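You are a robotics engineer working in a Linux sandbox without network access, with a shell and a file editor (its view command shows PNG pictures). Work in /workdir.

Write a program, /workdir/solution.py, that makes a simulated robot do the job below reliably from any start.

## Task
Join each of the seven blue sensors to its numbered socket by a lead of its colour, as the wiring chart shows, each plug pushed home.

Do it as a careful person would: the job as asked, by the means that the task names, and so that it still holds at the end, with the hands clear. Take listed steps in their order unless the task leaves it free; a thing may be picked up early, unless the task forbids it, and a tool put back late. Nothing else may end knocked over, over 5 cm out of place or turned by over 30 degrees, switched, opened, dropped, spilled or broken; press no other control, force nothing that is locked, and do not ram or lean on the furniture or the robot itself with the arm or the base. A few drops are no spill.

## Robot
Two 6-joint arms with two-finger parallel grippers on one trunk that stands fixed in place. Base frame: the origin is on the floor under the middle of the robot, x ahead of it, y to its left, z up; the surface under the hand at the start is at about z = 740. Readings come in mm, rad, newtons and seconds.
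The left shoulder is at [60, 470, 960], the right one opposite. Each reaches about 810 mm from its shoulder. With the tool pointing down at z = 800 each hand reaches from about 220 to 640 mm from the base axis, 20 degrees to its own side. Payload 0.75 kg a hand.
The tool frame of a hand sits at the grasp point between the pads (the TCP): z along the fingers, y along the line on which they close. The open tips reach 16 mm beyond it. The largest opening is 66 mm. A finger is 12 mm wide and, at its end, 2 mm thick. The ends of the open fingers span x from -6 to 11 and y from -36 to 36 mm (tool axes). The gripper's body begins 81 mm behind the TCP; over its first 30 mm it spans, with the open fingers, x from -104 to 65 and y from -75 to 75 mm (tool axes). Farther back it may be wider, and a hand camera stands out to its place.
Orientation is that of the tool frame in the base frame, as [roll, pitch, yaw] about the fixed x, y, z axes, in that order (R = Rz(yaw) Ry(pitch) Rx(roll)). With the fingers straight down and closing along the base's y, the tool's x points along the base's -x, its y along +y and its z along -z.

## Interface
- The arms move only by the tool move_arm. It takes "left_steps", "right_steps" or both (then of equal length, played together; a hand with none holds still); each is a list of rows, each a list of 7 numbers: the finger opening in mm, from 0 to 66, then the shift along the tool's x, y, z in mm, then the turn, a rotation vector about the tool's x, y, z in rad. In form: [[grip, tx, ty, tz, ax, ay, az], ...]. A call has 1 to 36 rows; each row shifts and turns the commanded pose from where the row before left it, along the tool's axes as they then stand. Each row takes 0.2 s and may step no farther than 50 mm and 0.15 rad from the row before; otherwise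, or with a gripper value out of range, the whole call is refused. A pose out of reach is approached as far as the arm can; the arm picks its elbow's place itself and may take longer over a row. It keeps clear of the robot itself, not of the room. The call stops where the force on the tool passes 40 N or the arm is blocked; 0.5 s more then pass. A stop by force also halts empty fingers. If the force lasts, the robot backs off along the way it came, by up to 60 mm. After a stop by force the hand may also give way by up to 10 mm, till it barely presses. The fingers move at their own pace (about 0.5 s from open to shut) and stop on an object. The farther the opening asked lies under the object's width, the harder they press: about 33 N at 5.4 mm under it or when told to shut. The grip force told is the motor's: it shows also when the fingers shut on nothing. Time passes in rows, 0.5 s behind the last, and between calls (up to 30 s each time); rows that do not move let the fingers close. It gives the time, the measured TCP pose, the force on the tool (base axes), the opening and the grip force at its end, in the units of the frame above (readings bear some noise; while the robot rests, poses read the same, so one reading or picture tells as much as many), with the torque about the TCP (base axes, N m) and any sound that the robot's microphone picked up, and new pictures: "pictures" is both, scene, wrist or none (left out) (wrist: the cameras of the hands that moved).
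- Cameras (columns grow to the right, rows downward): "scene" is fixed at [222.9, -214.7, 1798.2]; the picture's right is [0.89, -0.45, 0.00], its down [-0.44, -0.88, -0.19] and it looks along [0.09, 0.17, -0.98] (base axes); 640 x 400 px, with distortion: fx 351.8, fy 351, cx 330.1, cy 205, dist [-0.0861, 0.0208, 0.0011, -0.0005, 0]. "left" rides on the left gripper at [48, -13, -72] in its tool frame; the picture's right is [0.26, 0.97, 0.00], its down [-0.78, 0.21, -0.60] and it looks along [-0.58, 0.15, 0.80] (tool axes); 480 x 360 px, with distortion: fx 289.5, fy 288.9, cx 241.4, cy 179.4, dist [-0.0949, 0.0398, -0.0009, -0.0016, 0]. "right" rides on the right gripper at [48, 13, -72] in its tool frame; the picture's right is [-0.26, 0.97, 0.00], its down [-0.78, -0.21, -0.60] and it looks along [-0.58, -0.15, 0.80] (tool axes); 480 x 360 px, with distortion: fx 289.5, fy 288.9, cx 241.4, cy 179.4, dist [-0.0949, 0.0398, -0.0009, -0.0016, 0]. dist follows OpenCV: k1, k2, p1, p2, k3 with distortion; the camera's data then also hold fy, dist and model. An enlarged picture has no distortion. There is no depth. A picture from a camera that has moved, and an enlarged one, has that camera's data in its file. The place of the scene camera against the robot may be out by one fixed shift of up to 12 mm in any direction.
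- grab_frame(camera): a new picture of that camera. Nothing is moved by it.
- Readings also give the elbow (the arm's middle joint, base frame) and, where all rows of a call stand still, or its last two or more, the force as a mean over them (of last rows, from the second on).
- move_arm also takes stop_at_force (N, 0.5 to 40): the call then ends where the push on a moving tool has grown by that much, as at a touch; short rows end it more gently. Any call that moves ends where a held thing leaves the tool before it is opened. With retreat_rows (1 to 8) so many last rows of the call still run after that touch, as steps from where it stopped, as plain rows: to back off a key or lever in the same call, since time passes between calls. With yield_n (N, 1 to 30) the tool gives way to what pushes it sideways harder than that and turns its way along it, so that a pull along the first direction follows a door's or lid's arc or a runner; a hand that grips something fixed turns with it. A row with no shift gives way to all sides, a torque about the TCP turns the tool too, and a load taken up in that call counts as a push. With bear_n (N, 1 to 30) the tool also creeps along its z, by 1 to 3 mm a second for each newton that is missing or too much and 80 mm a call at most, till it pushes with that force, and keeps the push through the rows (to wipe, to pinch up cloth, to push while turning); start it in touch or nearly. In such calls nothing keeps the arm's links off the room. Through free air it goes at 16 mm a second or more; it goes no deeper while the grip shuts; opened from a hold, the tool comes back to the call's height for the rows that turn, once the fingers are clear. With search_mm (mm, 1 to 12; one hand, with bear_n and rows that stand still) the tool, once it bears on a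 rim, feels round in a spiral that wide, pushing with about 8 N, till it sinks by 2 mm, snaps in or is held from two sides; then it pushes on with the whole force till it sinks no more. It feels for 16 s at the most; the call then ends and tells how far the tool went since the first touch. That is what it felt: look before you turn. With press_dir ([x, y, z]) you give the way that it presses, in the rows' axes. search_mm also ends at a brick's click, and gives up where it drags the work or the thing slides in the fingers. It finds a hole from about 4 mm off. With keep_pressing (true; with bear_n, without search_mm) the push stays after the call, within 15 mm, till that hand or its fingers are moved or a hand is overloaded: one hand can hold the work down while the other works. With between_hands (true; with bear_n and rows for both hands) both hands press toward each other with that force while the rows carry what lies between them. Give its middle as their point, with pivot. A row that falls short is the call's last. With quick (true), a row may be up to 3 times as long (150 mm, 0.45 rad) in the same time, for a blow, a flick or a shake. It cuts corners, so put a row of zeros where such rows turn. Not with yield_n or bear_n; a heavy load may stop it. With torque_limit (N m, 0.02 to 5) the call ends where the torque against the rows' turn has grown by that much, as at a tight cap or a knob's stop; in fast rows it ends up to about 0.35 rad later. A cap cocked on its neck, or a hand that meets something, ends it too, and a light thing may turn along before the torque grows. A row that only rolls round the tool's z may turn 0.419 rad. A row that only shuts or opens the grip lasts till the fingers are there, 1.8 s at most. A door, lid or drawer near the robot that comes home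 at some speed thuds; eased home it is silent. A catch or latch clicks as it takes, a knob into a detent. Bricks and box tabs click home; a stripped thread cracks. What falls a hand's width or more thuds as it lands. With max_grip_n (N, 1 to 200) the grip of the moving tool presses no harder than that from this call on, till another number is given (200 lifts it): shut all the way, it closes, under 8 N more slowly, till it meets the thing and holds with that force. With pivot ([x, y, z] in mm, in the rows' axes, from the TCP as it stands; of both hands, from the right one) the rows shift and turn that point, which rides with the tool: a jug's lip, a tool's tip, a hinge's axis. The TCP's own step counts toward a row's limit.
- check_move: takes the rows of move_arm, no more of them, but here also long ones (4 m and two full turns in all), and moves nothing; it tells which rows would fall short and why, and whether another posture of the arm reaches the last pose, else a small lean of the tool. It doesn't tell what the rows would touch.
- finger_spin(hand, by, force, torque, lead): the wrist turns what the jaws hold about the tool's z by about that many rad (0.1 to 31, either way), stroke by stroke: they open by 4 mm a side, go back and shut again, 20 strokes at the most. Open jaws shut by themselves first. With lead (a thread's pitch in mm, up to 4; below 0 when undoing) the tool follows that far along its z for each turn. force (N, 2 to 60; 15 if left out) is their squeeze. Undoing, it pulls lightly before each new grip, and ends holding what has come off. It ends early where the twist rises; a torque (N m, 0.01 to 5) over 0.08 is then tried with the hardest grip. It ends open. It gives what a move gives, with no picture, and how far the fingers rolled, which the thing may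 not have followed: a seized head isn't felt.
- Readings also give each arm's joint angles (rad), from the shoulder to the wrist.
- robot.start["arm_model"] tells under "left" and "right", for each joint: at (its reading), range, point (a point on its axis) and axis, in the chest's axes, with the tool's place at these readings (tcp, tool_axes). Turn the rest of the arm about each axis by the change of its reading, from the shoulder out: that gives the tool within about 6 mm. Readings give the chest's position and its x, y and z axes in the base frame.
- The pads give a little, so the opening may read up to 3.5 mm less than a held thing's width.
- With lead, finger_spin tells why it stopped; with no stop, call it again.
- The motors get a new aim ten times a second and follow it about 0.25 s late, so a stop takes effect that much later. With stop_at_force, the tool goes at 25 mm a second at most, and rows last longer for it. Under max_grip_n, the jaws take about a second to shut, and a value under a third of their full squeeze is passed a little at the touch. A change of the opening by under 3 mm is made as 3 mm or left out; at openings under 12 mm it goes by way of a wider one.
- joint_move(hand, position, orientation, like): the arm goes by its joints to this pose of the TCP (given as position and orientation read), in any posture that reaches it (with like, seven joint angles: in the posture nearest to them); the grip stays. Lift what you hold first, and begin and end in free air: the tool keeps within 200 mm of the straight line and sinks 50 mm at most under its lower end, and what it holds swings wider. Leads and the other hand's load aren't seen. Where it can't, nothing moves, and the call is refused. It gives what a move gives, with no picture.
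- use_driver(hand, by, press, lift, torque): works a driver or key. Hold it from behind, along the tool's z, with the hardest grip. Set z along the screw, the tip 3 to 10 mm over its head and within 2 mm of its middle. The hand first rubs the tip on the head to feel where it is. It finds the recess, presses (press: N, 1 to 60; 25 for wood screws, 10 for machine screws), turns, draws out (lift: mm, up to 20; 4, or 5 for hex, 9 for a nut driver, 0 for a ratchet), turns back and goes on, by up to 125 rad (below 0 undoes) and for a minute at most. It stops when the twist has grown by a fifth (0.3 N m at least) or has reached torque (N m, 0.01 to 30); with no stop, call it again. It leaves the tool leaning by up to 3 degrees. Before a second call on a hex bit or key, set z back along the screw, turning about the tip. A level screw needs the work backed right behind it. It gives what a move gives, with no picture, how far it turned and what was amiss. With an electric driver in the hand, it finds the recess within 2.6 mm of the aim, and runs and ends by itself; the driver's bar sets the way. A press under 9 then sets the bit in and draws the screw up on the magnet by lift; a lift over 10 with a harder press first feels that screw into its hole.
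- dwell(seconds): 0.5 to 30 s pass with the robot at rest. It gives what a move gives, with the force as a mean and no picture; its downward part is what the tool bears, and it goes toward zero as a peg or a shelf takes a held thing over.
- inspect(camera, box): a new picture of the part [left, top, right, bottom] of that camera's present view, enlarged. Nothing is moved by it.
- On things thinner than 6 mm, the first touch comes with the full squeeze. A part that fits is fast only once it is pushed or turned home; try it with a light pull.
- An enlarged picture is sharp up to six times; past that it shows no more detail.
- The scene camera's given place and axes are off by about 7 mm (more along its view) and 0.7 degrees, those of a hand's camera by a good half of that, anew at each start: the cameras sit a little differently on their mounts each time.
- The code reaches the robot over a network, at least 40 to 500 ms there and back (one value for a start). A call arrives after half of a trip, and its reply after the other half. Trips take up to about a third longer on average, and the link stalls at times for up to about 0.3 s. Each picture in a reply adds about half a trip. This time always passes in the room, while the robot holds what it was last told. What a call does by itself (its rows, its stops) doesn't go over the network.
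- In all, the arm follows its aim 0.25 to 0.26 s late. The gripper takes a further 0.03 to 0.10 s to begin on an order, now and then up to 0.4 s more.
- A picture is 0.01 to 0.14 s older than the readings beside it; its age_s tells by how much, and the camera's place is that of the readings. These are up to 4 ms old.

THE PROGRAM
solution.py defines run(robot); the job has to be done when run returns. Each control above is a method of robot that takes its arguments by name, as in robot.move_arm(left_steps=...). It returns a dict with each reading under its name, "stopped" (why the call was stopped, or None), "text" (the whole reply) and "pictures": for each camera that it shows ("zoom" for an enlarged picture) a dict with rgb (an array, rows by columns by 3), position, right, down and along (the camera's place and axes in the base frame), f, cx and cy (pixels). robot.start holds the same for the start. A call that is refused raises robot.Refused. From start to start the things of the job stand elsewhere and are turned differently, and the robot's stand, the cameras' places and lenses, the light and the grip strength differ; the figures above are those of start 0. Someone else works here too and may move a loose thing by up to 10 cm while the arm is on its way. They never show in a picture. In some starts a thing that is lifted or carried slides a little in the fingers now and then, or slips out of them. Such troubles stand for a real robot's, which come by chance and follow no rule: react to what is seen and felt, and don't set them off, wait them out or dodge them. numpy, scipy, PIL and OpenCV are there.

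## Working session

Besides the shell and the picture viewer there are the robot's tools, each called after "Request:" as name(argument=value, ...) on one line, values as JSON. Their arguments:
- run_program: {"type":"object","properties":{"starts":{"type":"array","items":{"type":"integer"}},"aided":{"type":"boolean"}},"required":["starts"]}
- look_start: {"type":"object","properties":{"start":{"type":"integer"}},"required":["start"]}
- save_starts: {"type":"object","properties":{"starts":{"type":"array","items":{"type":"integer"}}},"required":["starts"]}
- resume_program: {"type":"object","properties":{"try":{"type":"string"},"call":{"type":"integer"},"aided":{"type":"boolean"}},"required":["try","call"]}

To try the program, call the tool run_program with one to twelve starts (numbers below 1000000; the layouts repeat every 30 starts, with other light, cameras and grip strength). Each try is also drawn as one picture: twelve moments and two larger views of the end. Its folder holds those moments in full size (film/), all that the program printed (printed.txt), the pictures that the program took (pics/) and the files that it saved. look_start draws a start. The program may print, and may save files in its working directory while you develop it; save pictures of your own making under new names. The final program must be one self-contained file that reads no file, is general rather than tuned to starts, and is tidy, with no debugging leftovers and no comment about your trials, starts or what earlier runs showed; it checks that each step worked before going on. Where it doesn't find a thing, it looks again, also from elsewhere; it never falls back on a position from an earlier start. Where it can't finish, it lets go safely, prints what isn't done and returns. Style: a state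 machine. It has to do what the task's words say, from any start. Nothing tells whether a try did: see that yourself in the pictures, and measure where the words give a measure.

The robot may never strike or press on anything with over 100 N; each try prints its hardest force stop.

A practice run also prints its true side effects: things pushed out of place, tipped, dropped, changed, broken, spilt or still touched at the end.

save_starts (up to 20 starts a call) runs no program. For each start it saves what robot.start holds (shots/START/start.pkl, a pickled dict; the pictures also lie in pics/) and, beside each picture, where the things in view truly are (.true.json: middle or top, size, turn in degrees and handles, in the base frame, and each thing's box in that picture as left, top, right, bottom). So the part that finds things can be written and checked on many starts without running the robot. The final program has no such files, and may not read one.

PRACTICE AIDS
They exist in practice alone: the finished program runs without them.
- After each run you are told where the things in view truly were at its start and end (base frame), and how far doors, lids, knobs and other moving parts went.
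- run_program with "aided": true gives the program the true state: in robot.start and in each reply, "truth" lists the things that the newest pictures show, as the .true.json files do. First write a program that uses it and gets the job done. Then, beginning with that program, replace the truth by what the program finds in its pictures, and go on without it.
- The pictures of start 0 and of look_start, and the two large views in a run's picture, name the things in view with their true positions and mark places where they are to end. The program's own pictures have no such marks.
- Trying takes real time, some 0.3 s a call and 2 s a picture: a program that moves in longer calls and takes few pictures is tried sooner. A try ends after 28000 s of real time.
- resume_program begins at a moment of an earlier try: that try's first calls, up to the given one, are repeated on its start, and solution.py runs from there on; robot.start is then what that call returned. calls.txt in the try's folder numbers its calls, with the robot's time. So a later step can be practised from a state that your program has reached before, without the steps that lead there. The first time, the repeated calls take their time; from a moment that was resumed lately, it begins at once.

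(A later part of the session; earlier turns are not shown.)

Request:
run_program(starts=[212,213,215,216,218,219,221,222,225,226])

```text
start 212: the program ran to its end; ended at 1809 s after 881 calls; force stops 0; side effects: none; picture: runs/060_start212/film.png
truly, at the start (base frame, mm): yellow sensor lead middle [333.0, 215.0, 743.0]; yellow plug middle [283.0, 111.0, 747.0], turned -17.0 degrees; yellow plug middle [321.0, 100.0, 747.0], turned 166.0 degrees; yellow sensor lead middle [314.0, -480.0, 743.0]; yellow plug middle [338.0, -366.0, 747.0], turned 157.0 degrees; yellow plug middle [375.0, -380.0, 747.0], turned -21.0 degrees; orange sensor lead middle [396.0, 284.0, 743.0]; orange plug middle [380.0, 169.0, 747.0], turned -2.0 degrees; orange plug middle [420.0, 171.0, 747.0], turned -176.0 degrees; black sensor lead middle [441.0, -441.0, 743.0]; black plug middle [431.0, -326.0, 747.0], turned 175.0 degrees; black plug middle [470.0, -328.0, 747.0], turned -3.0 degrees; orange sensor lead middle [435.0, 270.0, 746.0]; orange plug middle [473.0, 160.0, 747.0], turned -153.0 degrees; orange plug middle [505.0, 180.0, 747.0], turned -154.0 degrees; black sensor lead middle [526.0, 296.0, 743.0]
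truly, at the end (base frame, mm): yellow sensor lead middle [484.0, 36.0, 905.0]; yellow plug middle [535.0, -12.0, 811.0], turned -16.0 degrees; yellow plug middle [420.0, 32.0, 797.0], turned -123.0 degrees; yellow sensor lead middle [452.0, -249.0, 883.0]; yellow plug middle [419.0, -188.0, 797.0], turned -102.0 degrees; yellow plug middle [535.0, -232.0, 811.0], turned 74.0 degrees; orange sensor lead middle [473.0, -184.0, 911.0]; orange plug middle [535.0, -144.0, 811.0], turned -30.0 degrees; orange plug middle [419.0, -232.0, 797.0], turned -105.0 degrees; black sensor lead middle [452.0, -165.0, 896.0]; black plug middle [419.0, -100.0, 797.0], turned -116.0 degrees; black plug middle [535.0, -188.0, 811.0], turned 71.0 degrees; orange sensor lead middle [478.0, -103.0, 910.0]; orange plug middle [535.0, -56.0, 811.0], turned -20.0 degrees; orange plug middle [419.0, -144.0, 797.0], turned -105.0 degrees; black sensor lead middle [495.0, -30.0, 900.0]
pick_up: the arm was stopped (stopped in row 5 (right hand): the held thing left the tool; the commanded pose is now the measured one)
TEST {3: 'hand_over', 5: 'hand_over'}
done [1, 0, 2, 3, 4, 5, 6] t1808#881 1481

start 213: the program ran to its end; ended at 1379 s after 842 calls; force stops 0; side effects: none; picture: runs/060_start213/film.png
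truly, at the start (base frame, mm): yellow sensor lead middle [251.0, 197.0, 742.0]; yellow plug middle [286.0, 87.0, 747.0], turned 28.0 degrees; yellow plug middle [321.0, 106.0, 747.0], turned 28.0 degrees; yellow sensor lead middle [244.0, -327.0, 741.0]; yellow plug middle [289.0, -220.0, 747.0], turned -34.0 degrees; yellow plug middle [322.0, -242.0, 747.0], turned -34.0 degrees; orange sensor lead middle [370.0, 271.0, 743.0]; orange plug middle [376.0, 155.0, 747.0], turned 12.0 degrees; orange plug middle [415.0, 164.0, 747.0], turned -166.0 degrees; black sensor lead middle [447.0, -485.0, 743.0]; black plug middle [423.0, -371.0, 747.0], turned -179.0 degrees; black plug middle [463.0, -370.0, 747.0], turned 3.0 degrees; orange sensor lead middle [481.0, 235.0, 743.0]; orange plug middle [463.0, 122.0, 747.0], turned -1.0 degrees; orange plug middle [500.0, 121.0, 747.0], turned -176.0 degrees; black sensor lead middle [564.0, 298.0, 743.0]
truly, at the end (base frame, mm): yellow sensor lead middle [467.0, -233.0, 909.0]; yellow plug middle [535.0, -232.0, 811.0], turned -69.0 degrees; yellow plug middle [419.0, -188.0, 797.0], turned -108.0 degrees; yellow sensor lead middle [487.0, -27.0, 907.0]; yellow plug middle [535.0, 32.0, 811.0], turned 39.0 degrees; yellow plug middle [420.0, -56.0, 797.0], turned 99.0 degrees; orange sensor lead middle [481.0, -199.0, 910.0]; orange plug middle [535.0, -144.0, 811.0], turned -24.0 degrees; orange plug middle [419.0, -232.0, 797.0], turned -131.0 degrees; black sensor lead middle [500.0, -106.0, 893.0]; black plug middle [535.0, -188.0, 811.0], turned 88.0 degrees; black plug middle [419.0, -100.0, 797.0], turned 50.0 degrees; orange sensor lead middle [478.0, -103.0, 913.0]; orange plug middle [421.0, -144.0,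 797.0], turned 80.0 degrees; orange plug middle [534.0, -57.0, 812.0], turned 133.0 degrees; black sensor lead middle [480.0, -48.0, 907.0]
TEST {2: 'helper', 6: 'hand_over'}
plug_sensor: the left hand doesn't hold the lead
done [2, 1, 3, 4, 5, 6, 0] t1378#842 1262

start 215: the program ran to its end; ended at 1315 s after 693 calls; force stops 14, the hardest at 40 N; side effects: io yellow lead6 is still touched; picture: runs/060_start215/film.png
truly, at the start (base frame, mm): yellow sensor lead middle [268.0, 257.0, 743.0]; yellow plug middle [252.0, 142.0, 747.0], turned -9.0 degrees; yellow plug middle [292.0, 143.0, 747.0], turned -165.0 degrees; yellow sensor lead middle [319.0, -331.0, 745.0]; yellow plug middle [257.0, -232.0, 747.0], turned -161.0 degrees; yellow plug middle [295.0, -219.0, 747.0], turned 19.0 degrees; orange sensor lead middle [288.0, 154.0, 747.0]; orange plug middle [233.0, 62.0, 747.0], turned 18.0 degrees; orange plug middle [271.0, 75.0, 747.0], turned -161.0 degrees; black sensor lead middle [345.0, -428.0, 743.0]; black plug middle [322.0, -314.0, 747.0], turned -179.0 degrees; black plug middle [362.0, -312.0, 747.0], turned 4.0 degrees; orange sensor lead middle [441.0, 249.0, 743.0]; orange plug middle [407.0, 138.0, 747.0], turned -8.0 degrees; orange plug middle [447.0, 133.0, 747.0], turned 174.0 degrees; black sensor lead middle [538.0, 224.0, 743.0]
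truly, at the end (base frame, mm): yellow sensor lead middle [267.0, 267.0, 743.0]; yellow plug middle [252.0, 142.0, 747.0], turned 2.0 degrees; yellow plug middle [346.0, 176.0, 747.0], turned -153.0 degrees; yellow sensor lead middle [441.0, -36.0, 905.0]; yellow plug middle [370.0, -56.0, 797.0], turned -92.0 degrees; yellow plug middle [485.0, 32.0, 811.0], turned -130.0 degrees; orange sensor lead middle [422.0, -109.0, 804.0]; orange plug middle [406.0, -70.0, 753.0], turned -32.0 degrees; orange plug middle [308.0, -125.0, 759.0], turned 30.0 degrees; black sensor lead middle [348.0, -435.0, 743.0]; black plug middle [318.0, -318.0, 747.0], turned -179.0 degrees; black plug middle [378.0, -323.0, 747.0], turned 4.0 degrees; orange sensor lead middle [426.0, -99.0, 912.0]; orange plug middle [485.0, -56.0, 811.0], turned -25.0 degrees; orange plug middle [370.0, -143.0, 797.0], turned -115.0 degrees; black sensor lead middle [430.0, -52.0, 909.0]
passed its limit at 40 N (the readings are from after the stop); the commanded pose is now the measured one)
take_hanging: the arm was stopped (stopped in row 14 (left hand): the force on the tool passed its limit at 40 N (the readings are from after the stop); the commanded pose is now the measured one)
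pick_up: the arm was stopped (stopped in row 1 (left hand): the force on the tool passed its limit at 40 N (the readings are from after the stop); the commanded pose is now the measured one)
recover: the arm was stopped (stopped in row 12 (left hand): the force on the tool passed its limit at 40 N (the readings are from after the stop); the commanded pose is now the measured one)
recover: the arm was stopped (stopped in row 6 (left hand): the force on the tool passed its limit at 40 N (the readings are from after the stop); the commanded pose is now the measured one)
recover: the arm was stopped (stopped in row 5 (left hand): the force on the tool passed its limit at 40 N (the readings are from after the stop); the commanded pose is now the measured one)
recover: the arm was stopped (stopped in row 5 (left hand): the force on the tool passed its limit at 40 N (the readings are from after the stop); the commanded pose is now the measured one)
recover: the arm was stopped (stopped in row 5 (left hand): the force on the tool passed its limit at 40 N (the readings are from after the stop); the commanded pose is now the measured one)
recover: the arm was stopped (stopped in row 5 (left hand): the force on the tool passed its limit at 40 N (the readings are from after the stop); the commanded pose is now the measured one)
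recover: the arm was stopped (stopped in row 5 (left hand): the force on the tool passed its limit at 40 N (the readings are from after the stop); the commanded pose is now the measured one)
recover: the arm was stopped (stopped in row 5 (left hand): the force on the tool passed its limit at 40 N (the readings are from after the stop); the commanded pose is now the measured one)
recover: the arm was stopped (stopped in row 5 (left hand): the force on the tool passed its limit at 40 N (the readings are from after the stop); the commanded pose is now the measured one)
recover: the arm was stopped (stopped in row 5 (left hand): the force on the tool passed its limit at 40 N (the readings are from after the stop); the commanded pose is now the measured one)
Not done: the leads of the sensors [5, 6, 7] from the left
done [2, 3, 1, 0] t1315#693 1307

start 216: the program ran to its end; ended at 1546 s after 832 calls; force stops 0; side effects: none; picture: runs/060_start216/film.png
truly, at the start (base frame, mm): yellow sensor lead middle [314.0, 244.0, 743.0]; yellow plug middle [301.0, 123.0, 747.0], turned -1.0 degrees; yellow plug middle [354.0, 138.0, 747.0], turned -171.0 degrees; yellow sensor lead middle [360.0, -339.0, 743.0]; yellow plug middle [294.0, -246.0, 747.0], turned -150.0 degrees; yellow plug middle [328.0, -226.0, 747.0], turned 31.0 degrees; orange sensor lead middle [393.0, 237.0, 743.0]; orange plug middle [375.0, 124.0, 747.0], turned 4.0 degrees; orange plug middle [416.0, 121.0, 747.0], turned -179.0 degrees; black sensor lead middle [458.0, -470.0, 743.0]; black plug middle [405.0, -367.0, 747.0], turned -163.0 degrees; black plug middle [443.0, -355.0, 747.0], turned 18.0 degrees; orange sensor lead middle [456.0, 260.0, 743.0]; orange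 plug middle [453.0, 144.0, 747.0], turned 7.0 degrees; orange plug middle [492.0, 149.0, 747.0], turned -171.0 degrees; black sensor lead middle [579.0, 261.0, 743.0]
truly, at the end (base frame, mm): yellow sensor lead middle [476.0, -207.0, 913.0]; yellow plug middle [535.0, -232.0, 811.0], turned -29.0 degrees; yellow plug middle [419.0, -188.0, 797.0], turned -139.0 degrees; yellow sensor lead middle [489.0, 54.0, 883.0]; yellow plug middle [420.0, 32.0, 797.0], turned -132.0 degrees; yellow plug middle [535.0, -12.0, 811.0], turned -56.0 degrees; orange sensor lead middle [481.0, -111.0, 910.0]; orange plug middle [535.0, -56.0, 811.0], turned -21.0 degrees; orange plug middle [419.0, -144.0, 797.0], turned -135.0 degrees; black sensor lead middle [496.0, -109.0, 897.0]; black plug middle [535.0, -188.0, 811.0], turned 178.0 degrees; black plug middle [419.0, -100.0, 797.0], turned 46.0 degrees; orange sensor lead middle [478.0, -192.0, 911.0]; orange plug middle [419.0, -232.0, 797.0], turned 79.0 degrees; orange plug middle [535.0, -144.0, 811.0], turned 136.0 degrees; black sensor lead middle [498.0, -26.0, 895.0]
TEST {2: 'hand_over', 5: 'helper'}
plug_sensor: the left hand doesn't hold the lead
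done [2, 1, 0, 3, 4, 5, 6] t1546#832 1382

start 218: the program ran to its end; ended at 1482 s after 854 calls; force stops 0; side effects: none; picture: runs/060_start218/film.png
truly, at the start (base frame, mm): yellow sensor lead middle [319.0, 356.0, 743.0]; yellow plug middle [304.0, 241.0, 747.0], turned 1.0 degrees; yellow plug middle [344.0, 242.0, 747.0], turned -177.0 degrees; yellow sensor lead middle [360.0, -368.0, 743.0]; yellow plug middle [305.0, -265.0, 747.0], turned -163.0 degrees; yellow plug middle [343.0, -253.0, 747.0], turned 19.0 degrees; orange sensor lead middle [389.0, 342.0, 743.0]; orange plug middle [382.0, 226.0, 747.0], turned 5.0 degrees; orange plug middle [422.0, 231.0, 747.0], turned -173.0 degrees; black sensor lead middle [378.0, -231.0, 743.0]; black plug middle [290.0, -155.0, 747.0], turned -141.0 degrees; black plug middle [321.0, -130.0, 747.0], turned 40.0 degrees; orange sensor lead middle [475.0, 351.0, 743.0]; orange plug middle [455.0, 237.0, 747.0], turned -1.0 degrees; orange plug middle [495.0, 237.0, 747.0], turned -179.0 degrees; black sensor lead middle [562.0, 363.0, 743.0]
truly, at the end (base frame, mm): yellow sensor lead middle [491.0, 119.0, 847.0]; yellow plug middle [420.0, 132.0, 797.0], turned 102.0 degrees; yellow plug middle [535.0, 88.0, 811.0], turned -79.0 degrees; yellow sensor lead middle [484.0, -77.0, 903.0]; yellow plug middle [535.0, -132.0, 811.0], turned 81.0 degrees; yellow plug middle [419.0, -88.0, 797.0], turned 54.0 degrees; orange sensor lead middle [452.0, 42.0, 831.0]; orange plug middle [420.0, -43.0, 797.0], turned 105.0 degrees; orange plug middle [535.0, 44.0, 811.0], turned -83.0 degrees; black sensor lead middle [487.0, 57.0, 910.0]; black plug middle [420.0, 88.0, 797.0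], turned -78.0 degrees; black plug middle [535.0, 0.0, 811.0], turned -134.0 degrees; orange sensor lead middle [459.0, -50.0, 890.0]; orange plug middle [535.0, -44.0, 811.0], turned -44.0 degrees; orange plug middle [419.0, -132.0, 797.0], turned -91.0 degrees; black sensor lead middle [494.0, -16.0, 898.0]
TEST {2: 'helper', 6: 'socket'}
plug_sensor: the left hand doesn't hold the lead
plug_socket: the left hand doesn't hold the lead
done [3, 2, 4, 5, 1, 6, 0] t1482#854 1419

start 219: the program ran to its end; ended at 1620 s after 934 calls; force stops 0; side effects: none; picture: runs/060_start219/film.png
truly, at the start (base frame, mm): yellow sensor lead middle [352.0, 97.0, 743.0]; yellow plug middle [341.0, -18.0, 747.0], turned 3.0 degrees; yellow plug middle [381.0, -15.0, 747.0], turned -175.0 degrees; yellow sensor lead middle [300.0, -369.0, 742.0]; yellow plug middle [328.0, -256.0, 747.0], turned -25.0 degrees; yellow plug middle [364.0, -273.0, 747.0], turned -25.0 degrees; orange sensor lead middle [441.0, 223.0, 743.0]; orange plug middle [429.0, 108.0, 747.0], turned 3.0 degrees; orange plug middle [469.0, 111.0, 747.0], turned -175.0 degrees; black sensor lead middle [473.0, -478.0, 743.0]; black plug middle [452.0, -364.0, 747.0], turned -180.0 degrees; black plug middle [492.0, -363.0, 747.0], turned 2.0 degrees; orange sensor lead middle [520.0, 178.0, 743.0]; orange plug middle [501.0, 64.0, 747.0], turned 0.0 degrees; orange plug middle [541.0, 65.0, 747.0], turned -178.0 degrees; black sensor lead middle [607.0, 222.0, 743.0]
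truly, at the end (base frame, mm): yellow sensor lead middle [537.0, -76.0, 909.0]; yellow plug middle [469.0, -106.0, 797.0], turned 70.0 degrees; yellow plug middle [585.0, -18.0, 811.0], turned 123.0 degrees; yellow sensor lead middle [507.0, -275.0, 905.0]; yellow plug middle [469.0, -238.0, 797.0], turned -133.0 degrees; yellow plug middle [585.0, -282.0, 811.0], turned 100.0 degrees; orange sensor lead middle [533.0, -159.0, 911.0]; orange plug middle [469.0, -194.0, 797.0], turned 74.0 degrees; orange plug middle [585.0, -106.0, 811.0], turned 135.0 degrees; black sensor lead middle [495.0, -146.0, 828.0]; black plug middle [470.0, -62.0, 797.0], turned -107.0 degrees; black plug middle [585.0, -150.0, 811.0], turned 69.0 degrees; orange sensor lead middle [522.0, -238.0, 912.0]; orange plug middle [469.0, -282.0, 797.0], turned 71.0 degrees; orange plug middle [585.0, -194.0, 811.0], turned 134.0 degrees; black sensor lead middle [538.0, -165.0, 902.0]
TEST {1: 'hand_over', 5: 'hang'}
hand_over: the right arm can't reach there
hand_over: the right arm can't reach there
plug_socket: the arm was stopped (stopped in row 1 (right hand): the held thing left the tool; the commanded pose is now the measured one)
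done [0, 1, 2, 3, 4, 5, 6] t1620#934 1534

start 221: the program ran to its end; ended at 1516 s after 803 calls; force stops 0; side effects: none; picture: runs/060_start221/film.png
truly, at the start (base frame, mm): yellow sensor lead middle [216.0, 297.0, 743.0]; yellow plug middle [194.0, 188.0, 747.0], turned 2.0 degrees; yellow plug middle [245.0, 179.0, 747.0], turned 8.0 degrees; yellow sensor lead middle [345.0, -431.0, 745.0]; yellow plug middle [357.0, -313.0, 748.0], turned -149.0 degrees; orange sensor lead middle [263.0, 303.0, 746.0]; orange plug middle [315.0, 200.0, 747.0], turned -145.0 degrees; orange plug middle [346.0, 222.0, 747.0], turned -144.0 degrees; black sensor lead middle [343.0, -418.0, 746.0]; black plug middle [389.0, -309.0, 747.0], turned -29.0 degrees; black plug middle [424.0, -336.0, 747.0], turned -35.0 degrees; orange sensor lead middle [436.0, 300.0, 743.0]; orange plug middle [407.0, 188.0, 747.0], turned -6.0 degrees; orange plug middle [447.0, 185.0, 747.0], turned 176.0 degrees; black sensor lead middle [567.0, 333.0, 743.0]; black plug middle [494.0, 244.0, 747.0], turned -31.0 degrees
truly, at the end (base frame, mm): yellow sensor lead middle [441.0, -124.0, 896.0]; yellow plug middle [485.0, -182.0, 811.0], turned -5.0 degrees; yellow plug middle [369.0, -138.0, 797.0], turned -123.0 degrees; yellow sensor lead middle [433.0, 75.0, 910.0]; yellow plug middle [369.0, 82.0, 797.0], turned -74.0 degrees; yellow plug middle [485.0, 38.0, 811.0], turned -133.0 degrees; orange sensor lead middle [432.0, -145.0, 910.0]; orange plug middle [485.0, -94.0, 811.0], turned -22.0 degrees; orange plug middle [369.0, -182.0, 797.0], turned -111.0 degrees; black sensor lead middle [449.0, -59.0, 892.0]; black plug middle [370.0, -50.0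, 797.0], turned 166.0 degrees; black plug middle [485.0, -138.0, 811.0], turned 42.0 degrees; orange sensor lead middle [438.0, -83.0, 901.0]; orange plug middle [485.0, -6.0, 811.0], turned -49.0 degrees; orange plug middle [369.0, -94.0, 797.0], turned -102.0 degrees; black sensor lead middle [437.0, 7.0, 906.0]
TEST {3: 'hand_over', 6: 'hand_over'}
done [1, 2, 3, 0, 4, 5, 6] t1516#803 1440

start 222: the program ran to its end; ended at 1840 s after 909 calls; force stops 0; side effects: none; picture: runs/060_start222/film.png
truly, at the start (base frame, mm): yellow sensor lead middle [291.0, 247.0, 743.0]; yellow plug middle [273.0, 133.0, 747.0], turned 0.0 degrees; yellow plug middle [313.0, 133.0, 747.0], turned -178.0 degrees; yellow sensor lead middle [339.0, -409.0, 743.0]; yellow plug middle [333.0, -292.0, 747.0], turned 172.0 degrees; yellow plug middle [372.0, -297.0, 747.0], turned -6.0 degrees; orange sensor lead middle [351.0, 340.0, 743.0]; orange plug middle [366.0, 225.0, 747.0], turned 16.0 degrees; orange plug middle [404.0, 237.0, 747.0], turned -162.0 degrees; black sensor lead middle [454.0, -398.0, 743.0]; black plug middle [426.0, -285.0, 747.0], turned -177.0 degrees; black plug middle [466.0, -282.0, 747.0], turned 5.0 degrees; orange sensor lead middle [478.0, 318.0, 743.0]; orange plug middle [462.0, 204.0, 747.0], turned 1.0 degrees; orange plug middle [502.0, 205.0, 747.0], turned -178.0 degrees; black sensor lead middle [607.0, 287.0, 743.0]
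truly, at the end (base frame, mm): yellow sensor lead middle [469.0, -178.0, 910.0]; yellow plug middle [535.0, -182.0, 811.0], turned -54.0 degrees; yellow plug middle [419.0, -138.0, 797.0], turned -100.0 degrees; yellow sensor lead middle [491.0, 18.0, 903.0]; yellow plug middle [534.0, 83.0, 811.0], turned 37.0 degrees; yellow plug middle [419.0, -5.0, 797.0], turned 144.0 degrees; orange sensor lead middle [475.0, -148.0, 910.0]; orange plug middle [535.0, -94.0, 811.0], turned -49.0 degrees; orange plug middle [419.0, -182.0, 797.0], turned -102.0 degrees; black sensor lead middle [504.0, -50.0, 886.0]; black plug middle [535.0, -138.0, 811.0], turned 78.0 degrees; black plug middle [420.0, -50.0, 797.0], turned 69.0 degrees; orange sensor lead middle [482.0, -59.0, 910.0]; orange plug middle [419.0, -94.0, 797.0], turned 78.0 degrees; orange plug middle [535.0, -6.0, 811.0], turned 131.0 degrees; black sensor lead middle [490.0, 17.0, 904.0]
TEST {3: 'socket', 6: 'helper'}
plug_socket: the right hand doesn't hold the lead
plug_sensor: the right hand doesn't hold the lead
recover: the right hand doesn't hold the lead
done [1, 2, 3, 4, 5, 6, 0] t1840#909 1662

start 225: the program ran to its end; ended at 1387 s after 772 calls; force stops 0; side effects: none; picture: runs/060_start225/film.png
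truly, at the start (base frame, mm): yellow sensor lead middle [339.0, 270.0, 743.0]; yellow plug middle [345.0, 155.0, 747.0], turned 12.0 degrees; yellow plug middle [384.0, 164.0, 747.0], turned -166.0 degrees; yellow sensor lead middle [367.0, -383.0, 743.0]; yellow plug middle [344.0, -269.0, 747.0], turned -180.0 degrees; yellow plug middle [384.0, -268.0, 747.0], turned 2.0 degrees; orange sensor lead middle [417.0, 251.0, 745.0]; orange plug middle [416.0, 137.0, 749.0], turned 53.0 degrees; orange plug middle [458.0, 149.0, 747.0], turned -153.0 degrees; black sensor lead middle [505.0, -500.0, 743.0]; black plug middle [481.0, -386.0, 747.0], turned -179.0 degrees; black plug middle [521.0, -385.0, 747.0], turned 3.0 degrees; orange sensor lead middle [533.0, 251.0, 743.0]; orange plug middle [512.0, 139.0, 747.0], turned -2.0 degrees; orange plug middle [550.0, 135.0, 747.0], turned -177.0 degrees; black sensor lead middle [678.0, 227.0, 743.0]
truly, at the end (base frame, mm): yellow sensor lead middle [533.0, -206.0, 911.0]; yellow plug middle [585.0, -232.0, 811.0], turned -34.0 degrees; yellow plug middle [469.0, -188.0, 797.0], turned -132.0 degrees; yellow sensor lead middle [510.0, 25.0, 897.0]; yellow plug middle [585.0, 33.0, 811.0], turned 61.0 degrees; yellow plug middle [470.0, -56.0, 797.0], turned 97.0 degrees; orange sensor lead middle [529.0, -110.0, 911.0]; orange plug middle [469.0, -144.0, 797.0], turned 78.0 degrees; orange plug middle [585.0, -56.0, 811.0], turned 136.0 degrees; black sensor lead middle [556.0, -11.0, 881.0]; black plug middle [585.0, -100.0, 811.0], turned 83.0 degrees; black plug middle [469.0, -12.0, 797.0], turned 67.0 degrees; orange sensor lead middle [536.0, -207.0, 907.0]; orange plug middle [469.0, -232.0, 797.0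], turned 50.0 degrees; orange plug middle [585.0, -144.0, 811.0], turned 133.0 degrees; black sensor lead middle [538.0, -119.0, 904.0]
TEST {3: 'helper', 6: 'hand_over'}
done [1, 2, 3, 4, 0, 5, 6] t1387#772 1245

start 226: the program ran to its end; ended at 1477 s after 862 calls; force stops 0; side effects: none; picture: runs/060_start226/film.png
truly, at the start (base frame, mm): yellow sensor lead middle [345.0, 271.0, 743.0]; yellow plug middle [297.0, 180.0, 747.0], turned -41.0 degrees; yellow plug middle [328.0, 155.0, 747.0], turned -43.0 degrees; yellow sensor lead middle [306.0, -288.0, 743.0]; yellow plug middle [280.0, -174.0, 747.0], turned -178.0 degrees; yellow plug middle [320.0, -172.0, 747.0], turned 4.0 degrees; orange sensor lead middle [421.0, 380.0, 743.0]; orange plug middle [366.0, 278.0, 747.0], turned 163.0 degrees; orange plug middle [404.0, 265.0, 747.0], turned 162.0 degrees; black sensor lead middle [425.0, -329.0, 743.0]; black plug middle [416.0, -213.0, 747.0], turned 174.0 degrees; black plug middle [456.0, -216.0, 747.0], turned -5.0 degrees; orange sensor lead middle [488.0, 341.0, 743.0]; orange plug middle [458.0, 230.0, 747.0], turned -6.0 degrees; orange plug middle [497.0, 226.0, 747.0], turned 175.0 degrees; black sensor lead middle [617.0, 337.0, 743.0]
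truly, at the end (base frame, mm): yellow sensor lead middle [455.0, -132.0, 836.0]; yellow plug middle [419.0, -88.0, 797.0], turned -77.0 degrees; yellow plug middle [535.0, -132.0, 811.0], turned -89.0 degrees; yellow sensor lead middle [479.0, 85.0, 910.0]; yellow plug middle [535.0, 132.0, 811.0], turned 49.0 degrees; yellow plug middle [419.0, 44.0, 797.0], turned 109.0 degrees; orange sensor lead middle [451.0, 36.0, 853.0]; orange plug middle [419.0, -44.0, 797.0], turned 105.0 degrees; orange plug middle [535.0, 44.0, 811.0], turned -101.0 degrees; black sensor lead middle [482.0, 50.0, 912.0]; black plug middle [419.0, 88.0, 797.0], turned -79.0 degrees; black plug middle [535.0, 0.0, 811.0], turned -131.0 degrees; orange sensor lead middle [472.0, -88.0, 911.0]; orange plug middle [535.0, -44.0, 811.0], turned -23.0 degrees; orange plug middle [420.0, -132.0, 797.0], turned -130.0 degrees; black sensor lead middle [479.0, -39.0, 908.0]
TEST {2: 'socket', 5: 'hand_over'}
plug_socket: the right hand doesn't hold the lead
done [3, 4, 5, 6, 2, 1, 0] t1476#862 1373
```

```bash
cd /workdir && ls src && ./ev 060_start215 | head -150
```

```text
a_geom.py
b_panel.py
c_plug.py
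d_survey.py
e_chart.py
f_arm.py
g_rig.py
h_pick.py
i_hole.py
j_job.py
z_dev.py
zz_x.py
== find_panel t0#0
== calibrate t9#6
== read_chart t69#32
== choose_lead t69#39
leads b2 y2<o15 o2<y3 o2 y2<b1 y2 b2<y5
survey 4.0 s001 o0.90 b0.90 y0.89 b0.89 y0.88 o0.88 y0.87 b0.87 y0.87 y0.85 o0.85 b0.84 o0.84 y0.73 b0.66 b0.58 b0.44 b0.41
CHOSE 2 right 4.0 0.0  left 66.0 orange [439.7 104.6 747.2] [80.0 0.00 0.00] 22 107
== pick_up t69#46
shut left 2.7 [-62.5 0.92 19.9] [0.99 -0.01 -0.17]
== hang_lead t112#59
== take_hanging t135#63
take 0.0 [0.82 0.57 0.00]
shut right 13.2 [28.4 0.40 21.7] [-0.84 -0.00 -0.54]
== plug_sensor t173#85
== hand_over t214#109
take 0.0 [0.94 0.34 0.00]
shut right 13.2 [27.6 1.18 21.5] [-0.84 0.00 -0.54]
== plug_socket t235#123
== choose_lead t270#146
leads y2<o15 o2<y3 y2<b3 y2 b2<y5 b2
survey 6.0 s023 b0.89 b0.89 y0.88 b0.88 y0.88 y0.87 y0.87 b0.86 o0.85 y0.85 o0.84 y0.75 b0.58 b0.44 b0.42
CHOSE 3 right 6.0 0.0  left 66.0 black [495.7 88.6 747.2] [80.0 0.00 0.00] 22 94
== pick_up t280#155
shut left 3.8 [-62.8 0.58 21.7] [0.99 0.00 -0.17]
== hang_lead t315#167
== take_hanging t342#172
NOTE TEST SLIP
take 0.0 [0.82 0.57 0.00]
shut right 13.2 [27.5 -0.96 22.5] [-0.84 -0.00 -0.54]
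== plug_sensor t374#192
== hand_over t415#216
take 0.0 [0.94 0.34 0.00]
shut right 13.0 [27.3 -0.05 22.4] [-0.85 -0.01 -0.53]
== plug_socket t444#233
== choose_lead t482#256
leads y2<b1 b2<y5 y2<o15 o2<y3 y2
survey 4.0 s043 b0.89 y0.88 b0.88 y0.88 y0.87 y0.87 y0.85 o0.84 o0.84 y0.74 b0.67 o0.60 b0.59 b0.51 b0.44 b0.42
CHOSE 1 left 4.0 0.0  right 66.0 yellow [453.6 -316.9 747.2] [80.0 0.00 0.00] 22 108
== pick_up t490#265
shut right 3.5 [-63.8 0.39 19.5] [0.99 -0.00 -0.17]
== hang_lead t526#280
== take_hanging t554#285
take 0.0 [0.82 -0.57 0.00]
shut left 13.2 [28.8 -0.00 23.5] [-0.84 -0.00 -0.54]
== plug_sensor t571#297
== hand_over t610#320
take 0.0 [0.94 -0.34 0.00]
shut left 13.2 [29.3 -0.45 22.0] [-0.85 -0.01 -0.53]
== plug_socket t632#335
== choose_lead t666#358
leads y2<o15 b2<y5 y2<b1 o2<y3
survey 4.7 s061 y0.90 b0.89 b0.89 y0.87 y0.85 o0.85 o0.84 y0.73 b0.66 o0.66 b0.58 b0.45 b0.42 y0.40 o0.39
CHOSE 0 left 4.7 0.7 E right 66.0 yellow [247.4 -213.5 747.2] [80.0 15.0 0.00] 26 32
== pick_up t675#367
shut right 2.7 [-63.2 -0.89 20.2] [0.99 0.00 -0.17]
== draw_out t715#378
== hang_lead t720#380
== take_hanging t750#386
take 0.0 [0.82 -0.57 0.00]
shut left 13.2 [27.4 0.20 22.4] [-0.83 -0.00 -0.55]
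== plug_sensor t798#410
== hand_over t838#432
take 0.0 [0.94 -0.34 0.00]
shut left 13.2 [27.7 -0.36 21.9] [-0.84 0.00 -0.54]
== plug_socket t861#447
== choose_lead t898#470
leads o2<y3 y2<o15 b2
survey 4.7 s086 y0.89 b0.88 b0.87 o0.85 o0.84 y0.72 b0.67 o0.66 b0.59 y0.56 b0.55 b0.51 b0.44 b0.42 y0.41 y0.41 o0.39 y0.37 b0.37 y0.36
CHOSE 4 right 4.7 1.7 E left 66.0 orange [237.6 33.6 747.2] [80.0 0.00 14.0] 22 86
== pick_up t906#479
shut left 2.7 [-62.5 -0.74 22.0] [0.99 0.00 -0.17]
== draw_out t946#491
== hang_lead t952#493
== take_hanging t978#499
take 0.0 [0.82 0.57 0.00]
shut right 13.2 [28.2 0.91 21.8] [-0.84 0.00 -0.55]
== plug_sensor t1008#518
== hand_over t1051#542
take 0.0 [0.94 0.34 0.00]
shut right 13.2 [29.1 0.91 21.3] [-0.85 0.01 -0.53]
== plug_socket t1073#556
NOTE t1089#563 move_arm None ['heard: thud']
NOTE TEST SLIP
SETBACK the right hand doesn't hold the lead | l [-145.0 241.0 1086.0] 27.8 r [353.0 -234.0 945.0] 0.0    p106
== recover t1092#567
== unplug t1095#569
shut right 13.2 [28.5 -0.34 22.0] [-0.84 -0.01 -0.55]
NOTE t1123#587 move_arm None ['heard: pop']
== hang_lead t1125#589
== take_hanging t1141#593
take 0.0 [0.00 -1.00 0.00]
SETBACK the arm was stopped  | l [358.0 -49.0 855.0] 43.5 r [329.0 -3.0 1272.0] 13.2    p118
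== recover t1184#612
== hang_lead t1188#614
== take_hanging t1193#615
take 0.0 [0.00 -1.00 0.00]
SETBACK the arm was stopped  | l [359.0 -45.0 855.0] 43.5 r [331.0 -3.0 1271.0] 13.2    p124
== recover t1206#625
== lay_down t1210#627
== choose_lead t1231#635
leads b2 o2 y2
survey 11.0 s125 y0.94 o0.89 b0.88 b0.87 y0.84 o0.80 b0.58 y0.57 b0.50 b0.50 o0.48 o0.48 y0.47 y0.47 b0.46 b0.44 b0.42 b0.39 b0.39 y0.36 y0.35 o0.33
CHOSE 4 right 11.0 11.0  left 66.0 orange [394.7 -98.6 747.2] [80.0 0.00 -24.0] 13 3
== pick_up t1245#646
SETBACK the arm was stopped  | l [427.0 -47.0 773.0] 12.2 r [-137.0 -248.0 1086.0] 28.1    p128
== recover t1290#661
SETBACK the arm was stopped  | l [429.0 -39.0 859.0] 13.8 r [-137.0 -248.0 1086.0] 28.1    p130
== recover t1294#664
SETBACK the arm was stopped  | l [428.0 -34.0 862.0] 13.8 r [-137.0 -248.0 1086.0] 28.1    p132
== recover t1296#667
SETBACK the arm was stopped  | l [427.0 -30.0 861.0] 13.8 r [-137.0 -248.0 1086.0] 28.1    p134
== recover t1298#670
SETBACK the arm was stopped  | l [425.0 -25.0 859.0] 13.8 r [-137.0 -248.0 1086.0] 28.1    p136
== recover t1300#673
SETBACK the arm was stopped  | l [424.0 -21.0 861.0] 13.8 r [-137.0 -248.0 1086.0] 28.1    p138
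== recover t1303#676
SETBACK the arm was stopped  | l [422.0 -17.0 860.0] 13.8 r [-137.0 -248.0 1086.0] 28.1    p140
== recover t1305#679
SETBACK the arm was stopped  | l [419.0 -13.0 859.0] 13.8 r [-137.0 -248.0 1086.0] 28.1    p142
== recover t1307#682
SETBACK the arm was stopped  | l [416.0 -9.0 858.0] 13.8 r [-137.0 -248.0 1086.0] 28.1    p144
== recover t1309#685
SETBACK the arm was stopped  | l [414.0 -3.0 855.0] 13.8 r [-137.0 -248.0 1086.0] 28.1    p146
== recover t1311#688
SETBACK the arm was stopped  | l [411.0 1.00 856.0] 13.8 r [-137.0 -248.0 1086.0] 28.1    p148
== give_up t1313#691
```

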